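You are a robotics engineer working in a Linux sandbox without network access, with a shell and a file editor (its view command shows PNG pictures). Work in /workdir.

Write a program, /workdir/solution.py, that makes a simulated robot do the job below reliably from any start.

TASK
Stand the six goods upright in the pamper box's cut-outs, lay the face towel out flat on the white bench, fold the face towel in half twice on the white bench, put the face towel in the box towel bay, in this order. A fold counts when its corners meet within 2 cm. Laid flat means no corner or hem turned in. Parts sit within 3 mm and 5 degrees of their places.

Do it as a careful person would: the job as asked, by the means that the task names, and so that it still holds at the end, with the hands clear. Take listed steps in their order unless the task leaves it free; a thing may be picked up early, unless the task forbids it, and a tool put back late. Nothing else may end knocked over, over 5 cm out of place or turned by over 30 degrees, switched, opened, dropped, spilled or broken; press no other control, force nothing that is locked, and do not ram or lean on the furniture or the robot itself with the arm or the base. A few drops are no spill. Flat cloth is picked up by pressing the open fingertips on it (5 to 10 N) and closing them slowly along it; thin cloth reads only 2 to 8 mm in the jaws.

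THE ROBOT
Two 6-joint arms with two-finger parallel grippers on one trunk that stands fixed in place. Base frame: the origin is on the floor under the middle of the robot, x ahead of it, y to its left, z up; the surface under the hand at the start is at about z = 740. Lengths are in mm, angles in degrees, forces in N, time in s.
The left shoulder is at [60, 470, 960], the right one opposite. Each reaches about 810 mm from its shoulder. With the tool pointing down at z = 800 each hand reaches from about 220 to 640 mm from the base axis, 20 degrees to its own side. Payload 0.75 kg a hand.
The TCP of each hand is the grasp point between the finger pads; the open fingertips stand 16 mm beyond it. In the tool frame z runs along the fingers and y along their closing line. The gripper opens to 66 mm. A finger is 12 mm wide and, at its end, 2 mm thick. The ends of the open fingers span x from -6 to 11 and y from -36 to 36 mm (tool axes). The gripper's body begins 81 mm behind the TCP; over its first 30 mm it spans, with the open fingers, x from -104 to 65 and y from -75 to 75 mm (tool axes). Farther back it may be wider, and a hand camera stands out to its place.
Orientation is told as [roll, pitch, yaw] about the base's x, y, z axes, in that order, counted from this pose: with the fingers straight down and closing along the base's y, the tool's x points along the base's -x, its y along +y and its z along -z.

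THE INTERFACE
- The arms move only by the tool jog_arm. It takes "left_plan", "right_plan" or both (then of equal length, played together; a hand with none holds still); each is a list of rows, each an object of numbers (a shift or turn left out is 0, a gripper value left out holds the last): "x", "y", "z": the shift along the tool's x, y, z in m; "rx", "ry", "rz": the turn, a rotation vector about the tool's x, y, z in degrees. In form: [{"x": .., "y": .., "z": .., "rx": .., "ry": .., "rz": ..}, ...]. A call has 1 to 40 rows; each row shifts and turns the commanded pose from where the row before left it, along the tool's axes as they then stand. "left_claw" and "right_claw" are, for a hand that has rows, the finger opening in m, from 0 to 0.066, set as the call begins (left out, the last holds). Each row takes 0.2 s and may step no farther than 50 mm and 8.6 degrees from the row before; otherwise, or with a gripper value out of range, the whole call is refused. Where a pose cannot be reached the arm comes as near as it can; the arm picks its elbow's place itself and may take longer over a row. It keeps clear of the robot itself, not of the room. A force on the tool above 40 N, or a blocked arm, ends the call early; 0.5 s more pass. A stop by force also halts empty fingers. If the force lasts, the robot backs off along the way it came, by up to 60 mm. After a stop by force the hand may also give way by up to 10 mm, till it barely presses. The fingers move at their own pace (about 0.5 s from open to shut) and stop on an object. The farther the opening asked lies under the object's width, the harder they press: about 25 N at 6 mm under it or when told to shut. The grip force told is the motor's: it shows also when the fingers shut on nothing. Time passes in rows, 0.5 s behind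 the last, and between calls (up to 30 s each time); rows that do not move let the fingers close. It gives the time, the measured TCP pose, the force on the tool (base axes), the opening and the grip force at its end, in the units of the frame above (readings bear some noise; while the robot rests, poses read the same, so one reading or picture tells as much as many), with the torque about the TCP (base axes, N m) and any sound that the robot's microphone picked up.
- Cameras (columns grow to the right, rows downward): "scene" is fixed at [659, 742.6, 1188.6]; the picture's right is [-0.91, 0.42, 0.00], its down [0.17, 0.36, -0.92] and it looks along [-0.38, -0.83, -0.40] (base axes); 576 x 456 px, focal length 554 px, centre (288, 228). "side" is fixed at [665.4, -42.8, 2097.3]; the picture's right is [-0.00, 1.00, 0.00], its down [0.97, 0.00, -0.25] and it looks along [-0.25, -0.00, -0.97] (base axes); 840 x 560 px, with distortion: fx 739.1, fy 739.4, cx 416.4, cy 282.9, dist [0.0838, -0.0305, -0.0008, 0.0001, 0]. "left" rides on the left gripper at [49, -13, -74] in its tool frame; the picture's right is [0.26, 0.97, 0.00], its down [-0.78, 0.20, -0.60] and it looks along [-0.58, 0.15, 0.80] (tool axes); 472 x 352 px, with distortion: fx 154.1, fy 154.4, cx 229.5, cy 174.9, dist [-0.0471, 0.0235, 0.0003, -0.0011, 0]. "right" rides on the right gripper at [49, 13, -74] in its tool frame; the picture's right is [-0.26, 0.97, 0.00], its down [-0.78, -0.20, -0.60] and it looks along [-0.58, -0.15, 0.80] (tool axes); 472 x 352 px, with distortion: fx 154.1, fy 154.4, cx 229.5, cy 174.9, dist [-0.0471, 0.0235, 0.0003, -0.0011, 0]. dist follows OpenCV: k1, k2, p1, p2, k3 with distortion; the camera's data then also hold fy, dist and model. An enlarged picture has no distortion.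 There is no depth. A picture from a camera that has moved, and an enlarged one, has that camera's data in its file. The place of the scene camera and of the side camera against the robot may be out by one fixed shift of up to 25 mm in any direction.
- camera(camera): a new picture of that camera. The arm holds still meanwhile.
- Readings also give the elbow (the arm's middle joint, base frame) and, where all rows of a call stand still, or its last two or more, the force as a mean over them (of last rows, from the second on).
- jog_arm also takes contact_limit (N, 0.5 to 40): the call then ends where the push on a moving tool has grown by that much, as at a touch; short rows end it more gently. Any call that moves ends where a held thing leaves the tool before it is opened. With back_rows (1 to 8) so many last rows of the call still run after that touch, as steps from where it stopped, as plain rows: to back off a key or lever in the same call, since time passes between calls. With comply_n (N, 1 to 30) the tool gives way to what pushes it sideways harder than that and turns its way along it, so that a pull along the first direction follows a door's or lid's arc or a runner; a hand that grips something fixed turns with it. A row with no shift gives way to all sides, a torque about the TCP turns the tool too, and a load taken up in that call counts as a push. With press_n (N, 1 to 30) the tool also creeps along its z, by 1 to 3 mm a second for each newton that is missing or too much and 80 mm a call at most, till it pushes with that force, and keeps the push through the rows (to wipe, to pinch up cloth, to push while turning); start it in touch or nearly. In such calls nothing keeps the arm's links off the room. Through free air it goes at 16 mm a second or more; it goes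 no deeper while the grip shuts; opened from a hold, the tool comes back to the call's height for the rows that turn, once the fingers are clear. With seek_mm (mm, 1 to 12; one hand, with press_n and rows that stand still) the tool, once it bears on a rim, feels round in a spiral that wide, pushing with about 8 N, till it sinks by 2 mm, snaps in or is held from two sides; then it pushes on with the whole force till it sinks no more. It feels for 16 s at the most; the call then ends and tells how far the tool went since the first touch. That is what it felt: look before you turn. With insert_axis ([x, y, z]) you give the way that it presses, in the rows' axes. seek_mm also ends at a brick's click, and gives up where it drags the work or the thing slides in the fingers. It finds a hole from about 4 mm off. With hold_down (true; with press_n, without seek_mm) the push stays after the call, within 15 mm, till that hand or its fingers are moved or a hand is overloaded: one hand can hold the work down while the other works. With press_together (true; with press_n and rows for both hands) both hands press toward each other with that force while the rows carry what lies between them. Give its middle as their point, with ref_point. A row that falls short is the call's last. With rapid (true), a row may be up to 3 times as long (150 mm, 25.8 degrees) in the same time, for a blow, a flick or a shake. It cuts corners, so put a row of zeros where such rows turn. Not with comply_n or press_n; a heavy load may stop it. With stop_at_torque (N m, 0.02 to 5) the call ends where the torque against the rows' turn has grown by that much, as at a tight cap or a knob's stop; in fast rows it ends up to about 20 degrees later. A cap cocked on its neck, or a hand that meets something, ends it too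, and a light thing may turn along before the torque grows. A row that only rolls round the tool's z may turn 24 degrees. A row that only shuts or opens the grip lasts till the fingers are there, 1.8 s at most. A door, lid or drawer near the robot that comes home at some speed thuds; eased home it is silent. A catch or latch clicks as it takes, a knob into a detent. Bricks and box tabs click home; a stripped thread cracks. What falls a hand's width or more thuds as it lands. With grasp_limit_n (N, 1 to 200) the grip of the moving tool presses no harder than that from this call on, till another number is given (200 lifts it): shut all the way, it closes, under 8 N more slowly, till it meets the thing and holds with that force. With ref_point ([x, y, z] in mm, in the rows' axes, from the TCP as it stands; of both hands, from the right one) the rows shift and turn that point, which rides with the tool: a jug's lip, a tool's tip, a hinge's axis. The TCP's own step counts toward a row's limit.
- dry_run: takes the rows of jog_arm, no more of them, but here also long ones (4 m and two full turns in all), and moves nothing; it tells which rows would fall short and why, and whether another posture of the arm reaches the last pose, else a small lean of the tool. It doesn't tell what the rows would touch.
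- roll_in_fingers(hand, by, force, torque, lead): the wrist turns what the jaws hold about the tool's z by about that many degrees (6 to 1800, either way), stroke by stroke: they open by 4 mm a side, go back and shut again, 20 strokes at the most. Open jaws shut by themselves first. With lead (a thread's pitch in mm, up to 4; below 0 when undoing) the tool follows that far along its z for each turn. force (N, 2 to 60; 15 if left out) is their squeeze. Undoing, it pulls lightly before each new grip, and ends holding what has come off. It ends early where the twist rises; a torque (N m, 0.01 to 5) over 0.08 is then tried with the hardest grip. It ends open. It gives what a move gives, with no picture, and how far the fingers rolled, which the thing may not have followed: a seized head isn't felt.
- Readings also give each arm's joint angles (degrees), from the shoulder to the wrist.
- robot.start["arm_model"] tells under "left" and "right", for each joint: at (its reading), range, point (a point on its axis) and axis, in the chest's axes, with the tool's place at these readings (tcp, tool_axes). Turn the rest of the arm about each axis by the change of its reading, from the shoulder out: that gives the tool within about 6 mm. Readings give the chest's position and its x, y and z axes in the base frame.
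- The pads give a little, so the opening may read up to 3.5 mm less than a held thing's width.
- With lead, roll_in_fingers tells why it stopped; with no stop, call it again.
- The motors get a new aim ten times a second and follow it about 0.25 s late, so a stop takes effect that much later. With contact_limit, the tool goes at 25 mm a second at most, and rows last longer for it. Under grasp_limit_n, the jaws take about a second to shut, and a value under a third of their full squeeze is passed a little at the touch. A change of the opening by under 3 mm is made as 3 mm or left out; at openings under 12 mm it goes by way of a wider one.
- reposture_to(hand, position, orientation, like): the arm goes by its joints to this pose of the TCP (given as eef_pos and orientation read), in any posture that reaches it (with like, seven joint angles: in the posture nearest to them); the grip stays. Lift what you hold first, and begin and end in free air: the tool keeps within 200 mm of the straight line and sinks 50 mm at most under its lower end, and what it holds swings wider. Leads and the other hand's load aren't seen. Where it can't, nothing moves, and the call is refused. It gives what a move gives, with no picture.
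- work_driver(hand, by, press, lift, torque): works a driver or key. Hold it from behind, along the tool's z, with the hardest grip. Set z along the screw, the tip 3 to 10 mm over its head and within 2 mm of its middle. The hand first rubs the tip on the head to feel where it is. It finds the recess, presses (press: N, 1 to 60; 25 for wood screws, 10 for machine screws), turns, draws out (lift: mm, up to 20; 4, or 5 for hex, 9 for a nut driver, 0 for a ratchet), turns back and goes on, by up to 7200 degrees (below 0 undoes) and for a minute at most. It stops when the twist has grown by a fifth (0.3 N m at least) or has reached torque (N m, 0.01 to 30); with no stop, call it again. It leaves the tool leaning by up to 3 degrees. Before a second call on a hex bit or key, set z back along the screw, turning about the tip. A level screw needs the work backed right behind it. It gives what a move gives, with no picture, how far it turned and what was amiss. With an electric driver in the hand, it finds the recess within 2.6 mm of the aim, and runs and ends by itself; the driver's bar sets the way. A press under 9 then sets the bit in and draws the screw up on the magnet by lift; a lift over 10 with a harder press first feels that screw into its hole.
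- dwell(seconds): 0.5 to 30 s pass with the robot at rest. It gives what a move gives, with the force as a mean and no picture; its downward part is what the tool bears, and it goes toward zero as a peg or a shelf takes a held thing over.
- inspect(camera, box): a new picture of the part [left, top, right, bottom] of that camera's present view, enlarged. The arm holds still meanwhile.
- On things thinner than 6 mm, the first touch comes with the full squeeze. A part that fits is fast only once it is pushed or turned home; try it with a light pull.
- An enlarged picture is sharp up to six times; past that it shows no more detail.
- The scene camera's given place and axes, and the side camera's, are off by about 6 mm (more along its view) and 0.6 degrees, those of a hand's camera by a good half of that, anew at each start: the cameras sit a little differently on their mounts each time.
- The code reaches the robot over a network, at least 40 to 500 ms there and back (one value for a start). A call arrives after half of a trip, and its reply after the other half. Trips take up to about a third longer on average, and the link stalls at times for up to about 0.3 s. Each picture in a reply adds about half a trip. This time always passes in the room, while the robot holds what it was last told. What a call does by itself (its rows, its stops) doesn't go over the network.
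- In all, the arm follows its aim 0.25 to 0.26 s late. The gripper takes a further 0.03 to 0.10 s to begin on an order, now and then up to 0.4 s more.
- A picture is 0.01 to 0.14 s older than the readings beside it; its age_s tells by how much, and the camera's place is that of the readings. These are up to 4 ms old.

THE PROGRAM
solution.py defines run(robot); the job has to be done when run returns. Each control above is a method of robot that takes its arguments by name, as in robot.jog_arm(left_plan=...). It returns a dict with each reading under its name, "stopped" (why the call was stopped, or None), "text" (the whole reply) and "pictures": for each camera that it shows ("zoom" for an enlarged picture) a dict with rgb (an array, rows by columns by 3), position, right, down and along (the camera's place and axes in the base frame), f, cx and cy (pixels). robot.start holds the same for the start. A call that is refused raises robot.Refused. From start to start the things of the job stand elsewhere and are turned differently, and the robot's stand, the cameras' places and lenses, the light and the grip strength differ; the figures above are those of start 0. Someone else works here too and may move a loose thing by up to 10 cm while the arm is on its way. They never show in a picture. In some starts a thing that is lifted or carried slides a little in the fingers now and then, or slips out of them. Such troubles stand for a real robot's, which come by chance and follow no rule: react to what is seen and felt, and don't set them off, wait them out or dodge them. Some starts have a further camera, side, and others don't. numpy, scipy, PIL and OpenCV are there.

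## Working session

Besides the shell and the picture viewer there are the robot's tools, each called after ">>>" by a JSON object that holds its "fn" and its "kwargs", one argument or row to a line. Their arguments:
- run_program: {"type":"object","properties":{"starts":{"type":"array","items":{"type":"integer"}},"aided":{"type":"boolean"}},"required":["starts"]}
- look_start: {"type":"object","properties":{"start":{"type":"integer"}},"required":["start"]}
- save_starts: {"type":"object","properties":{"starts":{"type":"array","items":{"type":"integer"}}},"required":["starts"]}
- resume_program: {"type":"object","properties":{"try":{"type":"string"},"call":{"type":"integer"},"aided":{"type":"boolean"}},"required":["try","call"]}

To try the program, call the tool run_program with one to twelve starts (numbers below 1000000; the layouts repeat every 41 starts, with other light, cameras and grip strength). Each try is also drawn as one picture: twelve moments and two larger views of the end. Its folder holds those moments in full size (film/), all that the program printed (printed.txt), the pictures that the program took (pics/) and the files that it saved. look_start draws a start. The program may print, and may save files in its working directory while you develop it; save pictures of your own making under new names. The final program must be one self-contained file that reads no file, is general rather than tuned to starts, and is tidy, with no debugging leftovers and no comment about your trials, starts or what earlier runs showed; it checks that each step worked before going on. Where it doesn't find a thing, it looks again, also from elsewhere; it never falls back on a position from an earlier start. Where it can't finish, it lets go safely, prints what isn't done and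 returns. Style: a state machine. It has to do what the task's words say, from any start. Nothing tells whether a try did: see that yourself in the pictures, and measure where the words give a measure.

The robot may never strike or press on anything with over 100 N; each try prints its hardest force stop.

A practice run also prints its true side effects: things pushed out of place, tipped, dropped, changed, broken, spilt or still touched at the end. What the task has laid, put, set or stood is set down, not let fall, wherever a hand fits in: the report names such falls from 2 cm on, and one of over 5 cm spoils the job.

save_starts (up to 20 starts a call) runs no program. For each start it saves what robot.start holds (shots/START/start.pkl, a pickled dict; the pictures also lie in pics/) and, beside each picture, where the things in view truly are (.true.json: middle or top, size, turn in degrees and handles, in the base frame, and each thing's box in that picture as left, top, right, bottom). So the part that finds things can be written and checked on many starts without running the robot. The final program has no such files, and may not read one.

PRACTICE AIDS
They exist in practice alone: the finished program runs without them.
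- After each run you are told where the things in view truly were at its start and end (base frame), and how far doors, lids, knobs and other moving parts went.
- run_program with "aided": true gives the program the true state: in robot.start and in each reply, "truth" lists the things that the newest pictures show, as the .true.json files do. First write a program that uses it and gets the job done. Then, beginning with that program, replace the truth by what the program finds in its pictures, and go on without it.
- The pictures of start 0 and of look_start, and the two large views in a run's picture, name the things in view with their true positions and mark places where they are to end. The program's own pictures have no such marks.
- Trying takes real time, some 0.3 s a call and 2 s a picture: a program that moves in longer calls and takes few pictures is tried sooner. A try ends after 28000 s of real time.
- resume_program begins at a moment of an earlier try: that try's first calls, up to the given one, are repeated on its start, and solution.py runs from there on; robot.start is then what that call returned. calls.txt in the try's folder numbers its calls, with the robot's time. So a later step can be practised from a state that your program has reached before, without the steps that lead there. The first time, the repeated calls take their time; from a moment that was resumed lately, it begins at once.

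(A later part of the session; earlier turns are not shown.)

>>> {"fn": "run_program", "kwargs": {
  "starts": [74,75,76,77,78,79,80,82,93,96,99,122],
  "aided": true
}}

```text
start 74: the program ran to its end; ended at 2582 s after 1046 calls; force stops 2, the hardest at 40 N; side effects: none; picture: runs/095_start74/film.png
truly, at the start (base frame, mm): pamper box middle [414.0, -201.0, 760.0], turned 88.0 degrees; lip balm middle [346.0, -411.0, 773.0], turned -168.0 degrees; guest soap middle [271.0, -394.0, 764.0], turned -149.0 degrees; salts tube middle [395.0, -379.0, 784.0], turned 178.0 degrees; butter tin middle [713.0, -382.0, 761.0], turned 112.0 degrees; bath oil bottle middle [506.0, -496.0, 781.0], turned -51.0 degrees; beeswax candle middle [255.0, -496.0, 764.0], turned -158.0 degrees; face towel middle [417.0, 146.0, 765.0], its own corners [[491.0, 180.0, 764.0], [441.0, 106.0, 743.0], [488.0, 131.0, 743.0], [327.0, 227.0, 743.0]], 22% lying open; white bench top [540.0, -90.0, 740.0], turned -90.0 degrees; box towel bay top [479.0, -203.0, 744.0], turned 88.0 degrees
truly, at the end (base frame, mm): pamper box middle [418.0, -205.0, 760.0], turned 89.0 degrees; lip balm middle [352.0, -270.0, 787.0], turned -138.0 degrees; guest soap middle [353.0, -205.0, 778.0], turned -91.0 degrees; salts tube middle [354.0, -139.0, 798.0], turned -118.0 degrees; butter tin middle [290.0, -263.0, 775.0], turned -136.0 degrees; bath oil bottle middle [290.0, -202.0, 795.0], turned -1.0 degrees; beeswax candle middle [292.0, -142.0, 778.0], turned -92.0 degrees; face towel middle [425.0, 37.0, 754.0], its own corners [[421.0, 58.0, 743.0], [452.0, 12.0, 743.0], [395.0, 168.0, 753.0], [411.0, 187.0, 743.0]], 33% lying open; white bench top [540.0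, -90.0, 740.0], turned -90.0 degrees; box towel bay top [483.0, -206.0, 744.0], turned 89.0 degrees
Stopped because the towel would not lie as it should.
Not done: the towel is not folded twice; the towel is not in the bay.

start 75: the program crashed; ended at 2417 s after 1064 calls; force stops 1, the hardest at 40 N; side effects: none; picture: runs/095_start75/film.png
truly, at the start (base frame, mm): pamper box middle [477.0, 4.0, 760.0], turned -93.0 degrees; lip balm middle [560.0, -298.0, 773.0], turned -56.0 degrees; guest soap middle [308.0, -333.0, 764.0], turned 173.0 degrees; salts tube middle [311.0, -423.0, 784.0], turned 51.0 degrees; butter tin middle [235.0, -242.0, 761.0], turned -33.0 degrees; bath oil bottle middle [598.0, -193.0, 781.0], turned 139.0 degrees; beeswax candle middle [346.0, -225.0, 764.0], turned 162.0 degrees; face towel middle [387.0, 320.0, 763.0], its own corners [[450.0, 361.0, 758.0], [406.0, 287.0, 742.0], [458.0, 287.0, 756.0], [270.0, 404.0, 743.0]], 23% lying open; white bench top [490.0, 60.0, 740.0], turned -90.0 degrees; box towel bay top [412.0, 7.0, 744.0], turned -93.0 degrees
truly, at the end (base frame, mm): pamper box middle [486.0, -6.0, 760.0], turned -96.0 degrees; lip balm middle [558.0, 53.0, 787.0], turned -9.0 degrees; guest soap middle [551.0, -10.0, 778.0], turned -96.0 degrees; salts tube middle [544.0, -77.0, 798.0], turned 75.0 degrees; butter tin middle [619.0, 41.0, 775.0], turned -157.0 degrees; bath oil bottle middle [612.0, -20.0, 795.0], turned 174.0 degrees; beeswax candle middle [606.0, -80.0, 778.0], turned 144.0 degrees; face towel middle [419.0, 0.0, 756.0], its own corners [[341.0, -67.0, 751.0], [341.0, -68.0, 766.0], [344.0, -55.0, 772.0], [342.0, -56.0, 747.0]], 27% lying open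; white bench top [490.0, 60.0, 740.0], turned -90.0 degrees; box towel bay top [422.0, 1.0, 744.0], turned -96.0 degrees
Traceback (most recent call last):
  File "solution.py", line 2266, in run
    job.work(job.calibrate)
    ~~~~~~~~^^^^^^^^^^^^^^^
  File "solution.py", line 2221, in work
    self.report()
    ~~~~~~~~~~~^^
  File "solution.py", line 2256, in report
    undone += ["the towel's corners may not meet within 2 cm"] * (self.folds == 2 and self.loosely_folded)
              ~~~~~~~~~~~~~~~~~~~~~~~~~~~~~~~~~~~~~~~~~~~~~~~~~^~~~~~~~~~~~~~~~~~~~~~~~~~~~~~~~~~~~~~~~~~~
TypeError: can't multiply sequence by non-int of type 'numpy.bool'

start 76: the program ran to its end; ended at 2336 s after 1050 calls; force stops 1, the hardest at 40 N; side effects: none; picture: runs/095_start76/film.png
truly, at the start (base frame, mm): pamper box middle [564.0, -75.0, 760.0], turned 72.0 degrees; lip balm middle [530.0, -328.0, 773.0], turned -149.0 degrees; guest soap middle [311.0, -383.0, 764.0], turned -104.0 degrees; salts tube middle [620.0, -315.0, 784.0], turned 20.0 degrees; butter tin middle [251.0, -259.0, 761.0], turned -65.0 degrees; bath oil bottle middle [301.0, -454.0, 781.0], turned 140.0 degrees; beeswax candle middle [386.0, -380.0, 764.0], turned -92.0 degrees; face towel middle [411.0, 222.0, 761.0], its own corners [[479.0, 239.0, 766.0], [436.0, 166.0, 743.0], [495.0, 201.0, 743.0], [310.0, 324.0, 743.0]], 26% lying open; white bench top [540.0, 10.0, 740.0], turned -90.0 degrees; box towel bay top [626.0, -95.0, 744.0], turned 72.0 degrees
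truly, at the end (base frame, mm): pamper box middle [561.0, -80.0, 760.0], turned 74.0 degrees; lip balm middle [479.0, -126.0, 787.0], turned -112.0 degrees; guest soap middle [497.0, -64.0, 778.0], turned 74.0 degrees; salts tube middle [516.0, 0.0, 798.0], turned 45.0 degrees; butter tin middle [421.0, -104.0, 775.0], turned -71.0 degrees; bath oil bottle middle [438.0, -45.0, 795.0], turned -16.0 degrees; beeswax candle middle [456.0, 13.0, 778.0], turned -167.0 degrees; face towel middle [478.0, 110.0, 747.0], its own corners [[407.0, -7.0, 744.0], [630.0, 7.0, 746.0], [600.0, 252.0, 743.0], [308.0, 222.0, 746.0]], 71% lying open; white bench top [540.0, 10.0, 740.0], turned -90.0 degrees; box towel bay top [623.0, -98.0, 744.0], turned 74.0 degrees
Stopped because the towel would not lie as it should.
Not done: the towel is not folded twice; the towel is not in the bay.

start 77: the program ran to its end; ended at 2447 s after 1049 calls; force stops 0; side effects: none; picture: runs/095_start77/film.png
truly, at the start (base frame, mm): pamper box middle [452.0, -42.0, 760.0], turned 110.0 degrees; lip balm middle [472.0, -445.0, 773.0], turned 136.0 degrees; guest soap middle [340.0, -314.0, 764.0], turned -179.0 degrees; salts tube middle [444.0, -299.0, 784.0], turned -51.0 degrees; butter tin middle [518.0, -262.0, 761.0], turned 113.0 degrees; bath oil bottle middle [559.0, -345.0, 781.0], turned -91.0 degrees; beeswax candle middle [380.0, -245.0, 764.0], turned 91.0 degrees; face towel middle [304.0, 305.0, 763.0], its own corners [[376.0, 329.0, 743.0], [317.0, 265.0, 742.0], [380.0, 281.0, 743.0], [215.0, 409.0, 743.0]], 22% lying open; white bench top [490.0, 60.0, 740.0], turned -90.0 degrees; box towel bay top [513.0, -20.0, 744.0], turned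 110.0 degrees
truly, at the end (base frame, mm): pamper box middle [450.0, -47.0, 760.0], turned 113.0 degrees; lip balm middle [416.0, -134.0, 787.0], turned -173.0 degrees; guest soap middle [390.0, -74.0, 778.0], turned -67.0 degrees; salts tube middle [365.0, -13.0, 798.0], turned -38.0 degrees; butter tin middle [356.0, -153.0, 775.0], turned 142.0 degrees; bath oil bottle middle [333.0, -95.0, 795.0], turned 23.0 degrees; beeswax candle middle [309.0, -40.0, 778.0], turned 113.0 degrees; face towel middle [355.0, 105.0, 757.0], its own corners [[313.0, 219.0, 749.0], [372.0, 47.0, 742.0], [367.0, 116.0, 756.0], [494.0, 143.0, 746.0]], 26% lying open; white bench top [490.0, 60.0, 740.0], turned -90.0 degrees; box towel bay top [510.0, -22.0, 744.0], turned 113.0 degrees
Stopped because the towel would not lie as it should.
Not done: the towel is not folded twice; the towel is not in the bay.

start 78: the program ran to its end; ended at 2365 s after 989 calls; force stops 0; side effects: none; picture: runs/095_start78/film.png
truly, at the start (base frame, mm): pamper box middle [478.0, -92.0, 760.0], turned -96.0 degrees; lip balm middle [425.0, -460.0, 773.0], turned -126.0 degrees; guest soap middle [523.0, -424.0, 764.0], turned -147.0 degrees; salts tube middle [353.0, -336.0, 784.0], turned 54.0 degrees; butter tin middle [447.0, -314.0, 761.0], turned -143.0 degrees; bath oil bottle middle [666.0, -290.0, 781.0], turned 8.0 degrees; beeswax candle middle [575.0, -342.0, 764.0], turned 62.0 degrees; face towel middle [404.0, 182.0, 763.0], its own corners [[501.0, 232.0, 743.0], [407.0, 138.0, 743.0], [472.0, 152.0, 743.0], [338.0, 293.0, 743.0]], 23% lying open; white bench top [590.0, -40.0, 740.0], turned -90.0 degrees; box towel bay top [413.0, -85.0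, 744.0], turned -96.0 degrees
truly, at the end (base frame, mm): pamper box middle [485.0, -99.0, 760.0], turned -99.0 degrees; lip balm middle [560.0, -43.0, 787.0], turned -65.0 degrees; guest soap middle [549.0, -107.0, 778.0], turned -98.0 degrees; salts tube middle [540.0, -173.0, 798.0], turned 61.0 degrees; butter tin middle [620.0, -57.0, 775.0], turned 172.0 degrees; bath oil bottle middle [611.0, -119.0, 795.0], turned 81.0 degrees; beeswax candle middle [602.0, -178.0, 778.0], turned 82.0 degrees; face towel middle [405.0, 63.0, 751.0], its own corners [[269.0, 172.0, 743.0], [565.0, 141.0, 746.0], [527.0, 42.0, 760.0], [328.0, -1.0, 748.0]], 52% lying open; white bench top [590.0, -40.0, 740.0], turned -90.0 degrees; box towel bay top [421.0, -89.0, 744.0], turned -99.0 degrees
Stopped because the towel would not lie as it should.
Not done: the towel is not folded twice; the towel is not in the bay.

start 79: the program ran to its end; ended at 2398 s after 1059 calls; force stops 0; side effects: none; picture: runs/095_start79/film.png
truly, at the start (base frame, mm): pamper box middle [497.0, -56.0, 760.0], turned 103.0 degrees; lip balm middle [566.0, -229.0, 773.0], turned -106.0 degrees; guest soap middle [357.0, -271.0, 764.0], turned 48.0 degrees; salts tube middle [425.0, -395.0, 784.0], turned 129.0 degrees; butter tin middle [340.0, -372.0, 761.0], turned -75.0 degrees; bath oil bottle middle [552.0, -340.0, 781.0], turned 88.0 degrees; beeswax candle middle [438.0, -246.0, 764.0], turned -141.0 degrees; face towel middle [406.0, 281.0, 762.0], its own corners [[476.0, 299.0, 762.0], [422.0, 229.0, 743.0], [486.0, 263.0, 743.0], [301.0, 377.0, 743.0]], 25% lying open; white bench top [540.0, 10.0, 740.0], turned -90.0 degrees; box towel bay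 top [561.0, -42.0, 744.0], turned 103.0 degrees
truly, at the end (base frame, mm): pamper box middle [497.0, -63.0, 760.0], turned 105.0 degrees; lip balm middle [452.0, -144.0, 787.0], turned -99.0 degrees; guest soap middle [435.0, -83.0, 778.0], turned 105.0 degrees; salts tube middle [418.0, -18.0, 798.0], turned 175.0 degrees; butter tin middle [391.0, -155.0, 775.0], turned -37.0 degrees; bath oil bottle middle [374.0, -96.0, 795.0], turned -165.0 degrees; beeswax candle middle [359.0, -38.0, 778.0], turned -135.0 degrees; face towel middle [493.0, 114.0, 750.0], its own corners [[392.0, 15.0, 743.0], [657.0, 78.0, 747.0], [528.0, 253.0, 743.0], [317.0, 172.0, 743.0]], 57% lying open; white bench top [540.0, 10.0, 740.0], turned -90.0 degrees; box towel bay top [560.0, -46.0, 744.0], turned 105.0 degrees
Stopped because the towel would not lie as it should.
Not done: the towel is not folded twice; the towel is not in the bay.

start 80: the program crashed; ended at 1715 s after 781 calls; force stops 0; side effects: none; picture: runs/095_start80/film.png
truly, at the start (base frame, mm): pamper box middle [554.0, -98.0, 760.0], turned 83.0 degrees; lip balm middle [618.0, -311.0, 773.0], turned -136.0 degrees; guest soap middle [483.0, -365.0, 764.0], turned 110.0 degrees; salts tube middle [361.0, -360.0, 784.0], turned -119.0 degrees; butter tin middle [264.0, -201.0, 761.0], turned 85.0 degrees; bath oil bottle middle [569.0, -252.0, 781.0], turned 165.0 degrees; beeswax candle middle [351.0, -463.0, 764.0], turned -180.0 degrees; face towel middle [384.0, 252.0, 761.0], its own corners [[446.0, 299.0, 758.0], [410.0, 221.0, 742.0], [459.0, 223.0, 745.0], [260.0, 324.0, 743.0]], 23% lying open; white bench top [540.0, 10.0, 740.0], turned -90.0 degrees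; box towel bay top [618.0, -105.0, 744.0], turned 83.0 degrees
truly, at the end (base frame, mm): pamper box middle [553.0, -99.0, 760.0], turned 85.0 degrees; lip balm middle [482.0, -159.0, 787.0], turned -119.0 degrees; guest soap middle [487.0, -95.0, 778.0], turned -95.0 degrees; salts tube middle [494.0, -29.0, 798.0], turned -11.0 degrees; butter tin middle [421.0, -149.0, 775.0], turned 74.0 degrees; bath oil bottle middle [426.0, -87.0, 795.0], turned -95.0 degrees; beeswax candle middle [432.0, -27.0, 778.0], turned -35.0 degrees; face towel middle [617.0, -102.0, 756.0], its own corners [[675.0, -175.0, 769.0], [671.0, -181.0, 750.0], [682.0, -179.0, 758.0], [685.0, -179.0, 768.0]], 27% lying open; white bench top [540.0, 10.0, 740.0], turned -90.0 degrees; box towel bay top [618.0, -105.0, 744.0], turned 85.0 degrees
Traceback (most recent call last):
  File "solution.py", line 2266, in run
    job.work(job.calibrate)
    ~~~~~~~~^^^^^^^^^^^^^^^
  File "solution.py", line 2221, in work
    self.report()
    ~~~~~~~~~~~^^
  File "solution.py", line 2256, in report
    undone += ["the towel's corners may not meet within 2 cm"] * (self.folds == 2 and self.loosely_folded)
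              ~~~~~~~~~~~~~~~~~~~~~~~~~~~~~~~~~~~~~~~~~~~~~~~~~^~~~~~~~~~~~~~~~~~~~~~~~~~~~~~~~~~~~~~~~~~~
TypeError: can't multiply sequence by non-int of type 'numpy.bool'

start 82: the program ran to its end; ended at 1257 s after 650 calls; force stops 0; side effects: none; picture: runs/095_start82/film.png
truly, at the start (base frame, mm): pamper box middle [485.0, -47.0, 760.0], turned -107.0 degrees; lip balm middle [310.0, -234.0, 773.0], turned -150.0 degrees; guest soap middle [629.0, -286.0, 764.0], turned -65.0 degrees; salts tube middle [389.0, -354.0, 784.0], turned 130.0 degrees; butter tin middle [278.0, -389.0, 761.0], turned 138.0 degrees; bath oil bottle middle [565.0, -235.0, 781.0], turned -40.0 degrees; beeswax candle middle [472.0, -354.0, 764.0], turned -112.0 degrees; face towel middle [387.0, 321.0, 762.0], its own corners [[456.0, 363.0, 767.0], [410.0, 280.0, 742.0], [455.0, 287.0, 743.0], [296.0, 423.0, 743.0]], 23% lying open; white bench top [540.0, 60.0, 740.0], turned -90.0 degrees; box towel bay top [423.0, -28.0, 744.0], turned -107.0 degrees
truly, at the end (base frame, mm): pamper box middle [389.0, -84.0, 760.0], turned -107.0 degrees; lip balm middle [310.0, -234.0, 773.0], turned -150.0 degrees; guest soap middle [596.0, -169.0, 769.0], turned -77.0 degrees; salts tube middle [389.0, -354.0, 784.0], turned 130.0 degrees; butter tin middle [529.0, -64.0, 775.0], turned 60.0 degrees; bath oil bottle middle [535.0, -538.0, 781.0], turned -90.0 degrees; beeswax candle middle [492.0, -179.0, 778.0], turned -107.0 degrees; face towel middle [387.0, 321.0, 762.0], its own corners [[456.0, 363.0, 767.0], [410.0, 280.0, 742.0], [455.0, 287.0, 743.0], [296.0, 423.0, 743.0]], 23% lying open; white bench top [540.0, 60.0, 740.0], turned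 -90.0 degrees; box towel bay top [327.0, -64.0, 744.0], turned -107.0 degrees
Stopped because there is no way to hold the box.
Not done: the guest soap is not in its cut-out; the lip balm is not in its cut-out; the bath oil bottle is not in its cut-out; the salts tube is not in its cut-out; the towel is not folded twice; the towel is not in the bay.

start 93: the program ran to its end; ended at 2347 s after 1104 calls; force stops 0; side effects: none; picture: runs/095_start93/film.png
truly, at the start (base frame, mm): pamper box middle [461.0, -1.0, 760.0], turned -115.0 degrees; lip balm middle [501.0, -191.0, 773.0], turned 89.0 degrees; guest soap middle [488.0, -342.0, 764.0], turned 23.0 degrees; salts tube middle [240.0, -264.0, 784.0], turned 108.0 degrees; butter tin middle [316.0, -214.0, 761.0], turned 158.0 degrees; bath oil bottle middle [524.0, -251.0, 781.0], turned -112.0 degrees; beeswax candle middle [358.0, -344.0, 764.0], turned -79.0 degrees; face towel middle [377.0, 277.0, 762.0], its own corners [[477.0, 307.0, 744.0], [385.0, 235.0, 743.0], [436.0, 207.0, 743.0], [289.0, 387.0, 745.0]], 24% lying open; white bench top [540.0, 110.0, 740.0], turned -90.0 degrees; box towel bay top [402.0, 27.0, 744.0], turned -115.0 degrees
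truly, at the end (base frame, mm): pamper box middle [471.0, -10.0, 760.0], turned -118.0 degrees; lip balm middle [559.0, 17.0, 787.0], turned 38.0 degrees; guest soap middle [529.0, -39.0, 778.0], turned 62.0 degrees; salts tube middle [498.0, -99.0, 798.0], turned 102.0 degrees; butter tin middle [611.0, -17.0, 775.0], turned 79.0 degrees; bath oil bottle middle [582.0, -71.0, 795.0], turned -117.0 degrees; beeswax candle middle [554.0, -124.0, 778.0], turned -118.0 degrees; face towel middle [462.0, 160.0, 754.0], its own corners [[270.0, 192.0, 745.0], [456.0, 258.0, 747.0], [557.0, 128.0, 743.0], [472.0, 109.0, 743.0]], 39% lying open; white bench top [540.0, 110.0, 740.0], turned -90.0 degrees; box towel bay top [414.0, 20.0, 744.0], turned -118.0 degrees
Stopped because the towel would not lie as it should.
Not done: the towel is not folded twice; the towel is not in the bay.

start 96: the program crashed; ended at 1500 s after 736 calls; force stops 1, the hardest at 40 N; side effects: none; picture: runs/095_start96/film.png
truly, at the start (base frame, mm): pamper box middle [465.0, 6.0, 760.0], turned -90.0 degrees; lip balm middle [485.0, -398.0, 773.0], turned -29.0 degrees; guest soap middle [356.0, -263.0, 764.0], turned -150.0 degrees; salts tube middle [604.0, -302.0, 784.0], turned 94.0 degrees; butter tin middle [258.0, -147.0, 761.0], turned 37.0 degrees; bath oil bottle middle [445.0, -199.0, 781.0], turned 82.0 degrees; beeswax candle middle [305.0, -385.0, 764.0], turned -86.0 degrees; face towel middle [449.0, 322.0, 763.0], its own corners [[527.0, 355.0, 743.0], [462.0, 283.0, 742.0], [526.0, 296.0, 743.0], [359.0, 418.0, 743.0]], 22% lying open; white bench top [540.0, 60.0, 740.0], turned -90.0 degrees; box towel bay top [400.0, 5.0, 744.0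], turned -90.0 degrees
truly, at the end (base frame, mm): pamper box middle [474.0, -2.0, 760.0], turned -92.0 degrees; lip balm middle [541.0, 62.0, 787.0], turned 82.0 degrees; guest soap middle [538.0, -3.0, 778.0], turned -92.0 degrees; salts tube middle [536.0, -69.0, 798.0], turned 114.0 degrees; butter tin middle [603.0, 55.0, 775.0], turned -28.0 degrees; bath oil bottle middle [600.0, -8.0, 795.0], turned 178.0 degrees; beeswax candle middle [599.0, -67.0, 778.0], turned 29.0 degrees; face towel middle [407.0, 6.0, 757.0], its own corners [[333.0, -68.0, 757.0], [340.0, -68.0, 751.0], [336.0, -51.0, 749.0], [338.0, -63.0, 773.0]], 26% lying open; white bench top [540.0, 60.0, 740.0], turned -90.0 degrees; box towel bay top [409.0, 0.0, 744.0], turned -92.0 degrees
Traceback (most recent call last):
  File "solution.py", line 2266, in run
    job.work(job.calibrate)
    ~~~~~~~~^^^^^^^^^^^^^^^
  File "solution.py", line 2221, in work
    self.report()
    ~~~~~~~~~~~^^
  File "solution.py", line 2256, in report
    undone += ["the towel's corners may not meet within 2 cm"] * (self.folds == 2 and self.loosely_folded)
              ~~~~~~~~~~~~~~~~~~~~~~~~~~~~~~~~~~~~~~~~~~~~~~~~~^~~~~~~~~~~~~~~~~~~~~~~~~~~~~~~~~~~~~~~~~~~
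TypeError: can't multiply sequence by non-int of type 'numpy.bool'

start 99: the program crashed; ended at 1601 s after 751 calls; force stops 0; side effects: none; picture: runs/095_start99/film.png
truly, at the start (base frame, mm): pamper box middle [412.0, -167.0, 760.0], turned -94.0 degrees; lip balm middle [452.0, -583.0, 773.0], turned 175.0 degrees; guest soap middle [265.0, -409.0, 764.0], turned 160.0 degrees; salts tube middle [402.0, -495.0, 784.0], turned -47.0 degrees; butter tin middle [393.0, -383.0, 761.0], turned 75.0 degrees; bath oil bottle middle [673.0, -386.0, 781.0], turned -13.0 degrees; beeswax candle middle [322.0, -499.0, 764.0], turned 38.0 degrees; face towel middle [347.0, 134.0, 762.0], its own corners [[409.0, 173.0, 773.0], [362.0, 95.0, 742.0], [429.0, 122.0, 743.0], [247.0, 226.0, 743.0]], 25% lying open; white bench top [540.0, -90.0, 740.0], turned -90.0 degrees; box towel bay top [347.0, -162.0, 744.0], turned -94.0 degrees
truly, at the end (base frame, mm): pamper box middle [416.0, -172.0, 760.0], turned -95.0 degrees; lip balm middle [485.0, -111.0, 787.0], turned -122.0 degrees; guest soap middle [480.0, -175.0, 778.0], turned -94.0 degrees; salts tube middle [475.0, -242.0, 798.0], turned -14.0 degrees; butter tin middle [548.0, -121.0, 775.0], turned 92.0 degrees; bath oil bottle middle [542.0, -183.0, 795.0], turned 85.0 degrees; beeswax candle middle [537.0, -242.0, 778.0], turned 86.0 degrees; face towel middle [346.0, -156.0, 758.0], its own corners [[279.0, -235.0, 764.0], [286.0, -235.0, 757.0], [284.0, -223.0, 747.0], [280.0, -223.0, 771.0]], 27% lying open; white bench top [540.0, -90.0, 740.0], turned -90.0 degrees; box towel bay top [351.0, -166.0, 744.0], turned -95.0 degrees
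Traceback (most recent call last):
  File "solution.py", line 2266, in run
    job.work(job.calibrate)
    ~~~~~~~~^^^^^^^^^^^^^^^
  File "solution.py", line 2221, in work
    self.report()
    ~~~~~~~~~~~^^
  File "solution.py", line 2256, in report
    undone += ["the towel's corners may not meet within 2 cm"] * (self.folds == 2 and self.loosely_folded)
              ~~~~~~~~~~~~~~~~~~~~~~~~~~~~~~~~~~~~~~~~~~~~~~~~~^~~~~~~~~~~~~~~~~~~~~~~~~~~~~~~~~~~~~~~~~~~
TypeError: can't multiply sequence by non-int of type 'numpy.bool'

start 122: the program ran to its end; ended at 2397 s after 911 calls; force stops 0; side effects: none; picture: runs/095_start122/film.png
truly, at the start (base frame, mm): pamper box middle [614.0, -152.0, 760.0], turned -106.0 degrees; lip balm middle [590.0, -428.0, 773.0], turned 171.0 degrees; guest soap middle [368.0, -472.0, 764.0], turned 68.0 degrees; salts tube middle [693.0, -332.0, 784.0], turned 92.0 degrees; butter tin middle [352.0, -215.0, 761.0], turned 108.0 degrees; bath oil bottle middle [437.0, -372.0, 781.0], turned -107.0 degrees; beeswax candle middle [587.0, -349.0, 764.0], turned 172.0 degrees; face towel middle [464.0, 267.0, 763.0], its own corners [[539.0, 334.0, 771.0], [483.0, 227.0, 743.0], [541.0, 251.0, 743.0], [375.0, 354.0, 743.0]], 24% lying open; white bench top [640.0, 10.0, 740.0], turned -90.0 degrees; box towel bay top [551.0, -134.0, 744.0], turned -106.0 degrees
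truly, at the end (base frame, mm): pamper box middle [620.0, -161.0, 760.0], turned -108.0 degrees; lip balm middle [701.0, -118.0, 787.0], turned -140.0 degrees; guest soap middle [681.0, -180.0, 778.0], turned 72.0 degrees; salts tube middle [661.0, -243.0, 798.0], turned 60.0 degrees; butter tin middle [759.0, -143.0, 775.0], turned 39.0 degrees; bath oil bottle middle [740.0, -201.0, 795.0], turned -18.0 degrees; beeswax candle middle [722.0, -259.0, 778.0], turned -168.0 degrees; face towel middle [391.0, 56.0, 747.0], its own corners [[553.0, -20.0, 755.0], [442.0, 243.0, 753.0], [433.0, 103.0, 743.0], [301.0, -128.0, 744.0]], 68% lying open; white bench top [640.0, 10.0, 740.0], turned -90.0 degrees; box towel bay top [558.0, -142.0, 744.0], turned -108.0 degrees
Stopped because the towel would not lie as it should.
Not done: the towel is not folded twice; the towel is not in the bay.
```

```bash
cd /workdir; for d in runs/095*; do echo "${d:9} $(grep -hE ' lifted|verdict| gap |TROUBLE| extra ' $d/log.txt | sed -E 's/ [0-9]:\[[^]]*\]//g; s/\| T \[\[.*\]\] open [0-9.]+ top [0-9.]+//; s/ z \[.*\]//; s/SPREAD /S/; s/(extra \[[^]]*\]).*/\1/; s/TROUBLE/!!/; s/; the comm.*//' | awk '{t=$1;$1="";$2="";printf "%s%s |",t,$0}' | sed 's/  */ /g' | cut -c1-1100) $(cat $d/printed.txt | tail -2)"; done
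```

```text
start122 416 extra [np.float64(18.1), np.float64(126.1)] |418 gap 18.85 S20.2 |426 lifted 7.70 26.70 S11.2 |445 extra [np.float64(12.9), np.float64(11.8)] |447 gap 12.40 S19.0 |447 verdict return_box S19.0 |840 extra [np.float64(24.1), np.float64(123.3)] |842 gap 24.55 S25.3 | Stopped because the towel would not lie as it should.
Not done: the towel is not folded twice; the towel is not in the bay.
start74 67 !! not all goods are to be seen |196 !! stopped in row 6 (right hand): the held thing left the tool |717 extra [np.float64(25.7), np.float64(29.0)] |719 gap 20.78 S20.5 |789 !! stopped in row 4 (right hand): the held thing left the tool |1008 extra [np.float64(29.1), np.float64(30.1)] |1010 gap 25.76 S23.8 | Stopped because the towel would not lie as it should.
Not done: the towel is not folded twice; the towel is not in the bay.
start75 56 !! the butter tin is not where it was |215 !! stopped in row 4 (left hand): the force on the tool passed its limit at 40 N (the readings are from after the stop) |645 extra [np.float64(23.6), np.float64(23.2)] |647 gap 22.88 S22.5 |1018 extra [np.float64(18.4), np.float64(121.7)] |1020 gap 17.74 S16.3 |1028 lifted 7.90 30.80 S6.1 |1047 extra [np.float64(15.9), np.float64(18.0)] |1049 gap 15.48 S13.2 |1049 verdict return_box S13.2 |               ~~~~~~~~~~~~~~~~~~~~~~~~~~~~~~~~~~~~~~~~~~~~~~~~~^~~~~~~~~~~~~~~~~~~~~~~~~~~~~~~~~~~~~~~~~~~
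TypeError: can't multiply sequence by non-int of type 'numpy.bool'
start76 158 !! stopped in row 5 (right hand): the held thing left the tool |373 extra [np.float64(16.7), np.float64(116.3)] |375 gap 18.87 S16.3 |382 !! the fingers did not get all four layers |400 extra [np.float64(17.2), np.float64(116.7)] |402 gap 16.73 S15.0 |410 lifted 8.00 28.30 S7.6 |429 extra [np.float64(16.8), np.float64(119.7)] |431 gap 16.46 S15.2 |431 verdict return_box S15.2 |615 extra [np.float64(23.9), np.float64(127.8)] |617 gap 20.93 S19.1 |901 extra [np.float64(25.4), np.float64(28.1)] |903 gap 23.19 S20.8 | Stopped because the towel would not lie as it should.
Not done: the towel is not folded twice; the towel is not in the bay.
start77 145 !! the guest soap does not go into its cut-out |212 !! the guest soap does not go into its cut-out |481 extra [np.float64(18.5), np.float64(74.7)] |483 gap 18.79 S19.1 |491 lifted 7.50 25.40 S10.4 |510 extra [np.float64(15.6), np.float64(14.3)] |512 gap 15.61 S15.6 |512 verdict return_box S15.6 |844 extra [np.float64(17.4), np.float64(74.8)] |846 gap 17.06 S17.7 |854 lifted 7.00 27.90 S14.2 |854 !! a layer slipped out of the fingers |1024 !! stopped in row 4 (left hand): the held thing left the tool | Stopped because the towel would not lie as it should.
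Not done: the towel is not folded twice; the towel is not in the bay.
start78 415 extra [np.float64(21.6), np.float64(23.6)] |417 gap 20.42 S20.6 |508 !! stopped in row 4 (left hand): the held thing left the tool |628 !! stopped in row 1 (right hand): the held thing left the tool |901 extra [np.float64(22.7), np.float64(22.9)] |903 gap 23.06 S23.6 | Stopped because the towel would not lie as it should.
Not done: the towel is not folded twice; the towel is not in the bay.
start79 399 extra [np.float64(17.7), np.float64(73.8)] |401 gap 18.47 S17.8 |409 lifted 7.40 28.10 S18.8 |428 extra [np.float64(10.2), np.float64(11.3)] |430 gap 10.01 S16.6 |430 verdict return_box S16.6 |663 extra [np.float64(20.6), np.float64(127.7)] |665 gap 19.61 S20.0 | Stopped because the towel would not lie as it should.
Not done: the towel is not folded twice; the towel is not in the bay.
start80 79 !! the beeswax candle is not where it was |100 !! stopped in row 5 (right hand): the held thing left the tool |121 !! stopped in row 9 (right hand): the held thing left the tool |515 extra [np.float64(29.4), np.float64(117.9)] |517 gap 29.98 S26.8 |735 extra [np.float64(15.3), np.float64(119.1)] |737 gap 15.41 S15.2 |745 lifted 7.60 22.90 S16.6 |764 extra [np.float64(11.2), np.float64(11.0)] |766 gap 12.13 S15.0 |766 verdict return_box S15.0 |               ~~~~~~~~~~~~~~~~~~~~~~~~~~~~~~~~~~~~~~~~~~~~~~~~~^~~~~~~~~~~~~~~~~~~~~~~~~~~~~~~~~~~~~~~~~~~
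TypeError: can't multiply sequence by non-int of type 'numpy.bool'
start82 106 !! stopped in row 16 (right hand): the held thing left the tool |136 !! there is no way to hold the box |154 !! there is no way to hold the box |173 !! there is no way to hold the box |191 !! there is no way to hold the box |209 !! there is no way to hold the box |227 !! there is no way to hold the box |245 !! there is no way to hold the box |263 !! there is no way to hold the box |282 !! there is no way to hold the box |300 !! there is no way to hold the box |318 !! there is no way to hold the box |336 !! there is no way to hold the box |354 !! there is no way to hold the box |372 !! there is no way to hold the box |391 !! there is no way to hold the box |409 !! there is no way to hold the box |427 !! there is no way to hold the box |445 !! there is no way to hold the box |463 !! there is no way to hold the box |481 !! there is no way to hold the box |500 !! there is no way to hold the box |518 !! there is no way to hold the box |536 !! there is no way to hold the box |554 !! there is no way to hold the box |572 !! there is no way to hold the box |590 !! there is no way to hold  Stopped because there is no way to hold the box.
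Not done: the guest soap is not in its cut-out; the lip balm is not in its cut-out; the bath oil bottle is not in its cut-out; the salts tube is not in its cut-out; the towel is not folded twice; the towel is not in the bay.
start93 438 extra [np.float64(20.2), np.float64(124.9)] |440 gap 20.42 S20.4 |691 extra [np.float64(21.4), np.float64(21.1)] |693 gap 21.23 S19.4 |1015 extra [np.float64(20.7), np.float64(128.0)] |1017 gap 21.10 S19.0 | Stopped because the towel would not lie as it should.
Not done: the towel is not folded twice; the towel is not in the bay.
start96 61 !! stopped in row 5 (right hand): the held thing left the tool |435 extra [np.float64(21.2), np.float64(120.4)] |437 gap 21.98 S20.0 |690 extra [np.float64(20.2), np.float64(18.7)] |692 gap 16.57 S16.1 |700 lifted 7.80 30.60 S15.3 |719 extra [np.float64(9.7), np.float64(128.4)] |721 gap 8.20 S18.0 |721 verdict return_box S18.0 |               ~~~~~~~~~~~~~~~~~~~~~~~~~~~~~~~~~~~~~~~~~~~~~~~~~^~~~~~~~~~~~~~~~~~~~~~~~~~~~~~~~~~~~~~~~~~~
TypeError: can't multiply sequence by non-int of type 'numpy.bool'
start99 294 !! an edge of the towel is not straight |429 extra [np.float64(21.6), np.float64(21.9)] |431 gap 21.41 S20.9 |703 extra [np.float64(16.7), np.float64(114.9)] |705 gap 16.80 S15.8 |713 lifted 7.70 25.20 S13.9 |732 extra [np.float64(14.1), np.float64(50.5)] |734 gap 14.38 S13.9 |734 verdict return_box S13.9 |               ~~~~~~~~~~~~~~~~~~~~~~~~~~~~~~~~~~~~~~~~~~~~~~~~~^~~~~~~~~~~~~~~~~~~~~~~~~~~~~~~~~~~~~~~~~~~
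TypeError: can't multiply sequence by non-int of type 'numpy.bool'
```

```bash
cd /workdir && ls && cat exp/hook.py exp/p.py && cat src/90_job*.py
```

```text
bay.py
build.sh
c0.py
c1.py
c2.py
chain.py
choose.py
cy.sh
d1.py
d10.py
d11.py
d12.py
d13.py
d14.py
d2.py
d3.py
d4.py
d5.py
d6.py
d7.py
d8.py
d9.py
dbg
dev.py
e1.py
ed.py
exp
f1.py
f2.py
f3.py
f4.py
fit0.py
flatm.py
fm.py
h0.py
hemtest.py
hv.py
jaw3.py
jaws.py
kin0.py
kin1.py
kite.py
lat.py
lay.py
lay0.py
layres.py
lib.py
mont.py
off.py
pf.py
pics
qv.py
rd.py
reach.py
runs
sh2.sh
shots
show.sh
sm.py
snaps.py
solution.py
spr.py
src
src_050
src_051
src_068
src_069
src_086
src_093
st.py
start0
sum.py
t1.py
t10.py
t11.py
t2.py
t3.py
t5.py
t6.py
t7.py
t8.py
t9.py
tipdata.py
tipdraw.py
v.sh
vw.py
import pickle as _pk, io as _io, os as _os
TRUTH={}
class Spy:
    def __init__(s,r): s.r=r;s.start=r.start;s.Refused=r.Refused;s.eat(r.start);_CLK[0]=0
    def eat(s,reply):
        _CLK[0]+=1;_CLK[1]=reply.get('clock',_CLK[1])
        for t in reply.get('truth') or []: TRUTH[t['name'].split()[-1]]=t
        if reply.get('stopped'): log('STOPPED',reply['stopped'])
        with open('replies.txt','a') as f: f.write(f"--{_CLK[0]} "+str(reply.get('text',''))[:1500]+'\n')
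        return reply
    def __getattr__(s,n): return lambda **k: s.eat(getattr(s.r,n)(**k))
_init=Rig.__init__
Rig.__init__=lambda self,robot:_init(self,Spy(robot))
_look=Rig.look
def _look2(self,arm,*a,**k):
    v=_look(self,arm,*a,**k)
    with open('views.pkl','ab') as f: _pk.dump(dict(call=_CLK[0],name=arm.name,reading=v.reading,opening=v.opening,offsets=arm.offsets,camera=arm.camera,lens=v.lens.__dict__,png=cv2.imencode('.png',v.rgb)[1],towel=TRUTH.get('towel')),f)
    return v
Rig.look=_look2
_KINDS=('Job','Rig','Arm','Lens','Grasp','View','Outline','Tip','Chart')
def _pack(o):
    if isinstance(o,Good): return ('#good',o.name)
    if isinstance(o,Spy): return None
    if type(o).__name__=='Arm': return ('#arm',o.name)
    if type(o).__name__ in _KINDS: return ('#obj',type(o).__name__,_pack(o.__dict__))
    if isinstance(o,dict): return ('#dict',[(_pack(k),_pack(v)) for k,v in o.items()])
    if isinstance(o,(list,set,tuple)): return ('#'+type(o).__name__,[_pack(v) for v in o])
    if callable(o): return ('#method',o.__name__)
    return o
def _unpack(o,arms):
    if not isinstance(o,tuple): return o
    k=o[0]
    if k=='#good': return [g for g in GOODS if g.name==o[1]][0]
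    if k=='#arm': return arms[o[1]]
    if k=='#method': return ('#m',o[1])
    if k=='#obj':
        x=object.__new__(globals()[o[1]]);x.__dict__.update(_unpack(o[2],arms));return x
    if k=='#dict': return {_unpack(a,arms):_unpack(b,arms) for a,b in o[1]}
    return {'#list':list,'#set':set,'#tuple':tuple}[k](_unpack(v,arms) for v in o[1])
def save_state(job,name):
    with open('states.pkl','ab') as f: _pk.dump((_CLK[0],name,{a.name:_pack(a.__dict__) for a in job.rig.arms},_pack(job)),f)
def load_state(robot,run,call):
    with open(f'/workdir/runs/{run}/states.pkl','rb') as f:
        found=None
        while True:
            try: s=_pk.load(f)
            except EOFError: break
            if s[0]==call and found is None: found=s
    arms={n:object.__new__(Arm) for n in found[2]}
    for n,a in arms.items(): a.__dict__.update(_unpack(found[2][n],arms))
    job=_unpack(found[3],arms)
    for k,v in list(job.__dict__.items()):
        if isinstance(v,tuple) and v[:1]==('#m',): setattr(job,k,getattr(job,v[1]))
    if robot is not None: job.rig.robot=Spy(robot);_CLK[0]=call
    return job,found[1]
PAR=dict(least=-3.0,looks=120,troubles=30,gap=19.6,relief=0.3,lead=0.65,fold=[dict(left=(9,22,2,19),right=(9,32,24,19)),dict(left=(22,25,15,30),right=(27,26,18,30))],lean0=(0,13),wide=(50,47),sweep=(0,1),steps=(0.65,0.3,0,0),open1=34)
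_JOB=[None];_SN={};SNAP=[('scene',)]
def _tw():
    t=TRUTH.get('towel')
    return f"| T {_fmt(t['own_corners']).replace('.0','')} open {t.get('lies_open')} top {t.get('top_z')}" if t else ''
def _err(way):
    t=TRUTH.get('towel')
    if not t: return ''
    c=np.array(t['own_corners']);way=unit(way);d=np.linalg.norm((c[:,None]-c)[...,:2],axis=2);M=np.array([way,np.cross(UP,way)]).T
    if d.max()>150:
        out=[]
        for i in range(4):
            j=np.argsort(d[i])[1]
            if (c[i,2],i)<(c[j,2],j): out.append(((c[i]@M)[1],_fmt((c[j]-c[i])@M)))
        return 'ERR(right,left) '+' '.join(o[1] for o in sorted(out))
    o=np.argsort(c[:,2]);return f'SPREAD {d.max():.1f} '+' '.join(f'{k}:{_fmt(((c[k]-c[o[0]])@M).round())}' for k in o)+f' z {c[o,2]-740}'
def _snap(tag):
    job=_JOB[0];rig=job.rig;t=TRUTH.get('towel')
    for c in SNAP[0]:
        if (c,) not in _SN:
            try: _SN[(c,)]=rig.robot.start['pictures'][c] if c in rig.robot.start.get('pictures',{}) else rig.robot.camera(camera=c)['pictures'][c]
            except Exception: _SN[(c,)]=None
        p=_SN[(c,)]
        if p is None: continue
        at,size={'hang4':([470,(290 if rig.left.tips[2]>1100 else -200),970],230),'hang':([620,25,930],190),'hang3':(rig.right.tips-UP*90,130),'stowed':(apply(job.box,BAY_MIDDLE),130),'laid':(job.towel_place,180),'fold1':(job.towel_place,150),'over':(job.towel_place+[70,0,20],150)}.get(tag,(job.towel_place,110))
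        L=Lens(p);px=L.project(apply(inverse(told_pose(p)),np.array(at,float)+[[x*size,y*size,z] for x in(-1,1) for y in(-1,1) for z in((-size,size) if 'hang' in tag else (0,40))]))
        box=[int(v) for v in (*np.clip(px.min(0),0,L.size-40),*np.clip(px.max(0),40,L.size))]
        try: z=rig.robot.inspect(camera=c,box=box)['pictures']['zoom']
        except Exception as e: log('nosnap',e);continue
        _SN['n']=_SN.get('n',0)+1;cv2.imwrite(f"s{_SN['n']:02}_{tag}.jpg",np.asarray(z['rgb'])[:,:,::-1])
    return _tw()

class _Until(BaseException): pass
UNTIL=None;CAP=1650;_N=[0]
VARIANTS=[];_V=[0]
def _variant():
    if not VARIANTS: return
    v=VARIANTS[_V[0]%len(VARIANTS)];PAR.update(_PAR0);PAR.update(v);log('variant',_V[0]%len(VARIANTS),v)
_PAR0={}
def _begin(job):
    _JOB[0]=job;_PAR0.update(PAR)
    try:
        with open('/workdir/dbg/counter','ab') as f: f.write(b'x');f.flush();_V[0]=f.tell()
    except Exception: _V[0]=int(abs(job.rig.left.reading[0,3])*10)
    _variant();return ''
def _state(job,state):
    v=job.__dict__.pop('views',None)
    save_state(job,state.__name__)
    if v is not None: job.views=v
    _N[0]+=1
    if _N[0]>1 and state.__name__==UNTIL: raise _Until()
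    if _CLK[1]>CAP and job.folds==0 and not job.failure and state.__name__=='inspect_towel': job.looks=999
    return ''
JAWS=False
def _jaws(arms):
    if not JAWS: return ''
    rig=_JOB[0].rig
    for arm in arms:
        if arm.name not in JAWS: continue
        px=arm.lens.project(apply(inverse(arm.camera),FINGERTIPS+[[0,-55,-25],[0,55,-25],[0,-55,25],[0,55,25]]));c=px.mean(0)
        z=rig.robot.inspect(camera=arm.name,box=[int(c[0]-100),int(c[1]-85),int(c[0]+100),int(min(c[1]+65,350))])['pictures']['zoom']
        _SN['j']=_SN.get('j',0)+1;cv2.imwrite(f"j{_SN['j']:02}_{arm.name}.jpg",np.asarray(z['rgb'])[:,:,::-1])
    return ''


EXTRA=True
def _corner_views(job,corner,inward):
    if not EXTRA: return ''
    arm=job.rig.right;out=[]
    for aside in (-35,35):
        eye=at_height(corner,0)-65*toward(inward+aside)+UP*(corner[2]+215);opts=[]
        for f,t in product(range(0,360,20),(0,10,20)):
            T=tool([0,0,0],f,t);T=shifted(T,eye-(T@arm.camera)[:3,3]);c=apply(inverse(T@arm.camera),corner)
            ang=np.degrees(np.arccos(unit(c)[2]));tp=np.linalg.norm(np.cross(unit(corner-eye),apply(T,FINGERTIPS)-eye))
            if T[0,3]>230: opts.append((min(arm.ease(T),8)*10-max(ang-35,0)*3-max(30-tp,0)*3-abs(wrap(f-arm.bearing(corner)))/20,T))
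        if not opts: continue
        w,T=max(opts,key=first)
        if arm.ease(T)<2: continue
        job.rig.travel({arm:T},HIGH,40,{arm:66});v=job.rig.look(arm,corner+level(oblong(130,130),20))
        try: out.append(round(corner_gap(v,corner,inward),1))
        except Exception as e: out.append(repr(e))
    return f'{out} {_fmt(corner)} {inward:.0f}'
CAP=2300
_rb=Packing.return_box
_ib=Folding.inspect_bay
def inspect_bay(self):
    nxt=_ib(self);log('verdict',nxt.__name__,_err(toward(self.open_side-45)))
    if nxt.__name__=='return_box' and _CLK[1]<1350 and not self.failure: return self.unfold
    return nxt
Folding.inspect_bay=inspect_bay
# ------------------------------------------------------------------ the job


class Job(Packing, Folding):
    """The state machine: each state does one step, checks it and gives the next state."""

    def __init__(self, robot):
        self.rig = Rig(robot)
        self.look_again, self.failure = self.calibrate, None
        self.box = self.home = self.held = self.way_down = None
        self.loose, self.seated, self.restood, self.pinched = {}, [], set(), []
        self.towel_place, self.open_side, self.taken_at = np.array([400.0, 280.0, BENCH]), 0.0, UP
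        self.troubles = self.steps = self.looks = self.dragged = self.ironed = self.folds = self.widest = self.patience = 0
        self.stowed = self.spoiled = self.loosely_folded = False
        self.bite = 46

    def work(self, state):
        while state:
            log("==", state.__name__, _state(self, state))
            self.steps += 1
            try:
                state = state() if self.steps != 500 else self.give_up("the steps go round in circles")
            except (Trouble, self.rig.robot.Refused) as trouble:
                log("TROUBLE", trouble)
                self.troubles += 1
                state = self.recover if self.troubles < PAR["troubles"] else self.give_up(str(trouble))
        self.report()

    def give_up(self, reason):
        """Leave the job: let go, bring the box back and lift the hands away, as far as that works."""
        if self.failure:
            return None
        self.failure, self.troubles = reason, PAR["troubles"] - 4
        self.look_again = self.finish if self.home is None or self.loose else self.return_box
        return self.recover

    def recover(self):
        """Set down what the hands still hold, lift them clear and look again."""
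        rig = self.rig
        way, self.way_down = self.way_down, None
        if way:
            rig.move(way, 15)
        if self.held is not None and rig.right.opening > self.grasp.width - 8:
            return self.put_back
        self.held = None
        rig.grip({arm: min(66, arm.opening + 30) for arm in rig.arms})
        rig.move({arm: [shifted(arm.goal, UP * max(0, 900 - arm.goal[2, 3]))] for arm in rig.arms}, 14)
        rig.resync(*rig.arms)
        return self.look_again

    def finish(self):
        """See that the goods still stand in their cut-outs, and lift the hands away."""
        if not self.failure:
            self.look_again = self.survey
            self.check_seats(self.seated)
        self.rest()
        return None

    def report(self):
        undone = [f"the {good.name} is not in its cut-out" for good in GOODS if good not in self.seated]
        undone += ["the towel is not folded twice"] * (self.folds < 2) + ["the towel is not in the bay"] * (not self.stowed)
        undone += ["the towel's corners may not meet within 2 cm"] * (self.folds == 2 and self.loosely_folded)
        if self.failure:
            print(f"Stopped because {self.failure}.")
        if self.failure or undone:
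            print("Not done: " + "; ".join(undone or ["tidying up"]) + ".")


def run(robot):
    job = Job(robot)
    log("start", _begin(job))
    job.work(job.calibrate)
```

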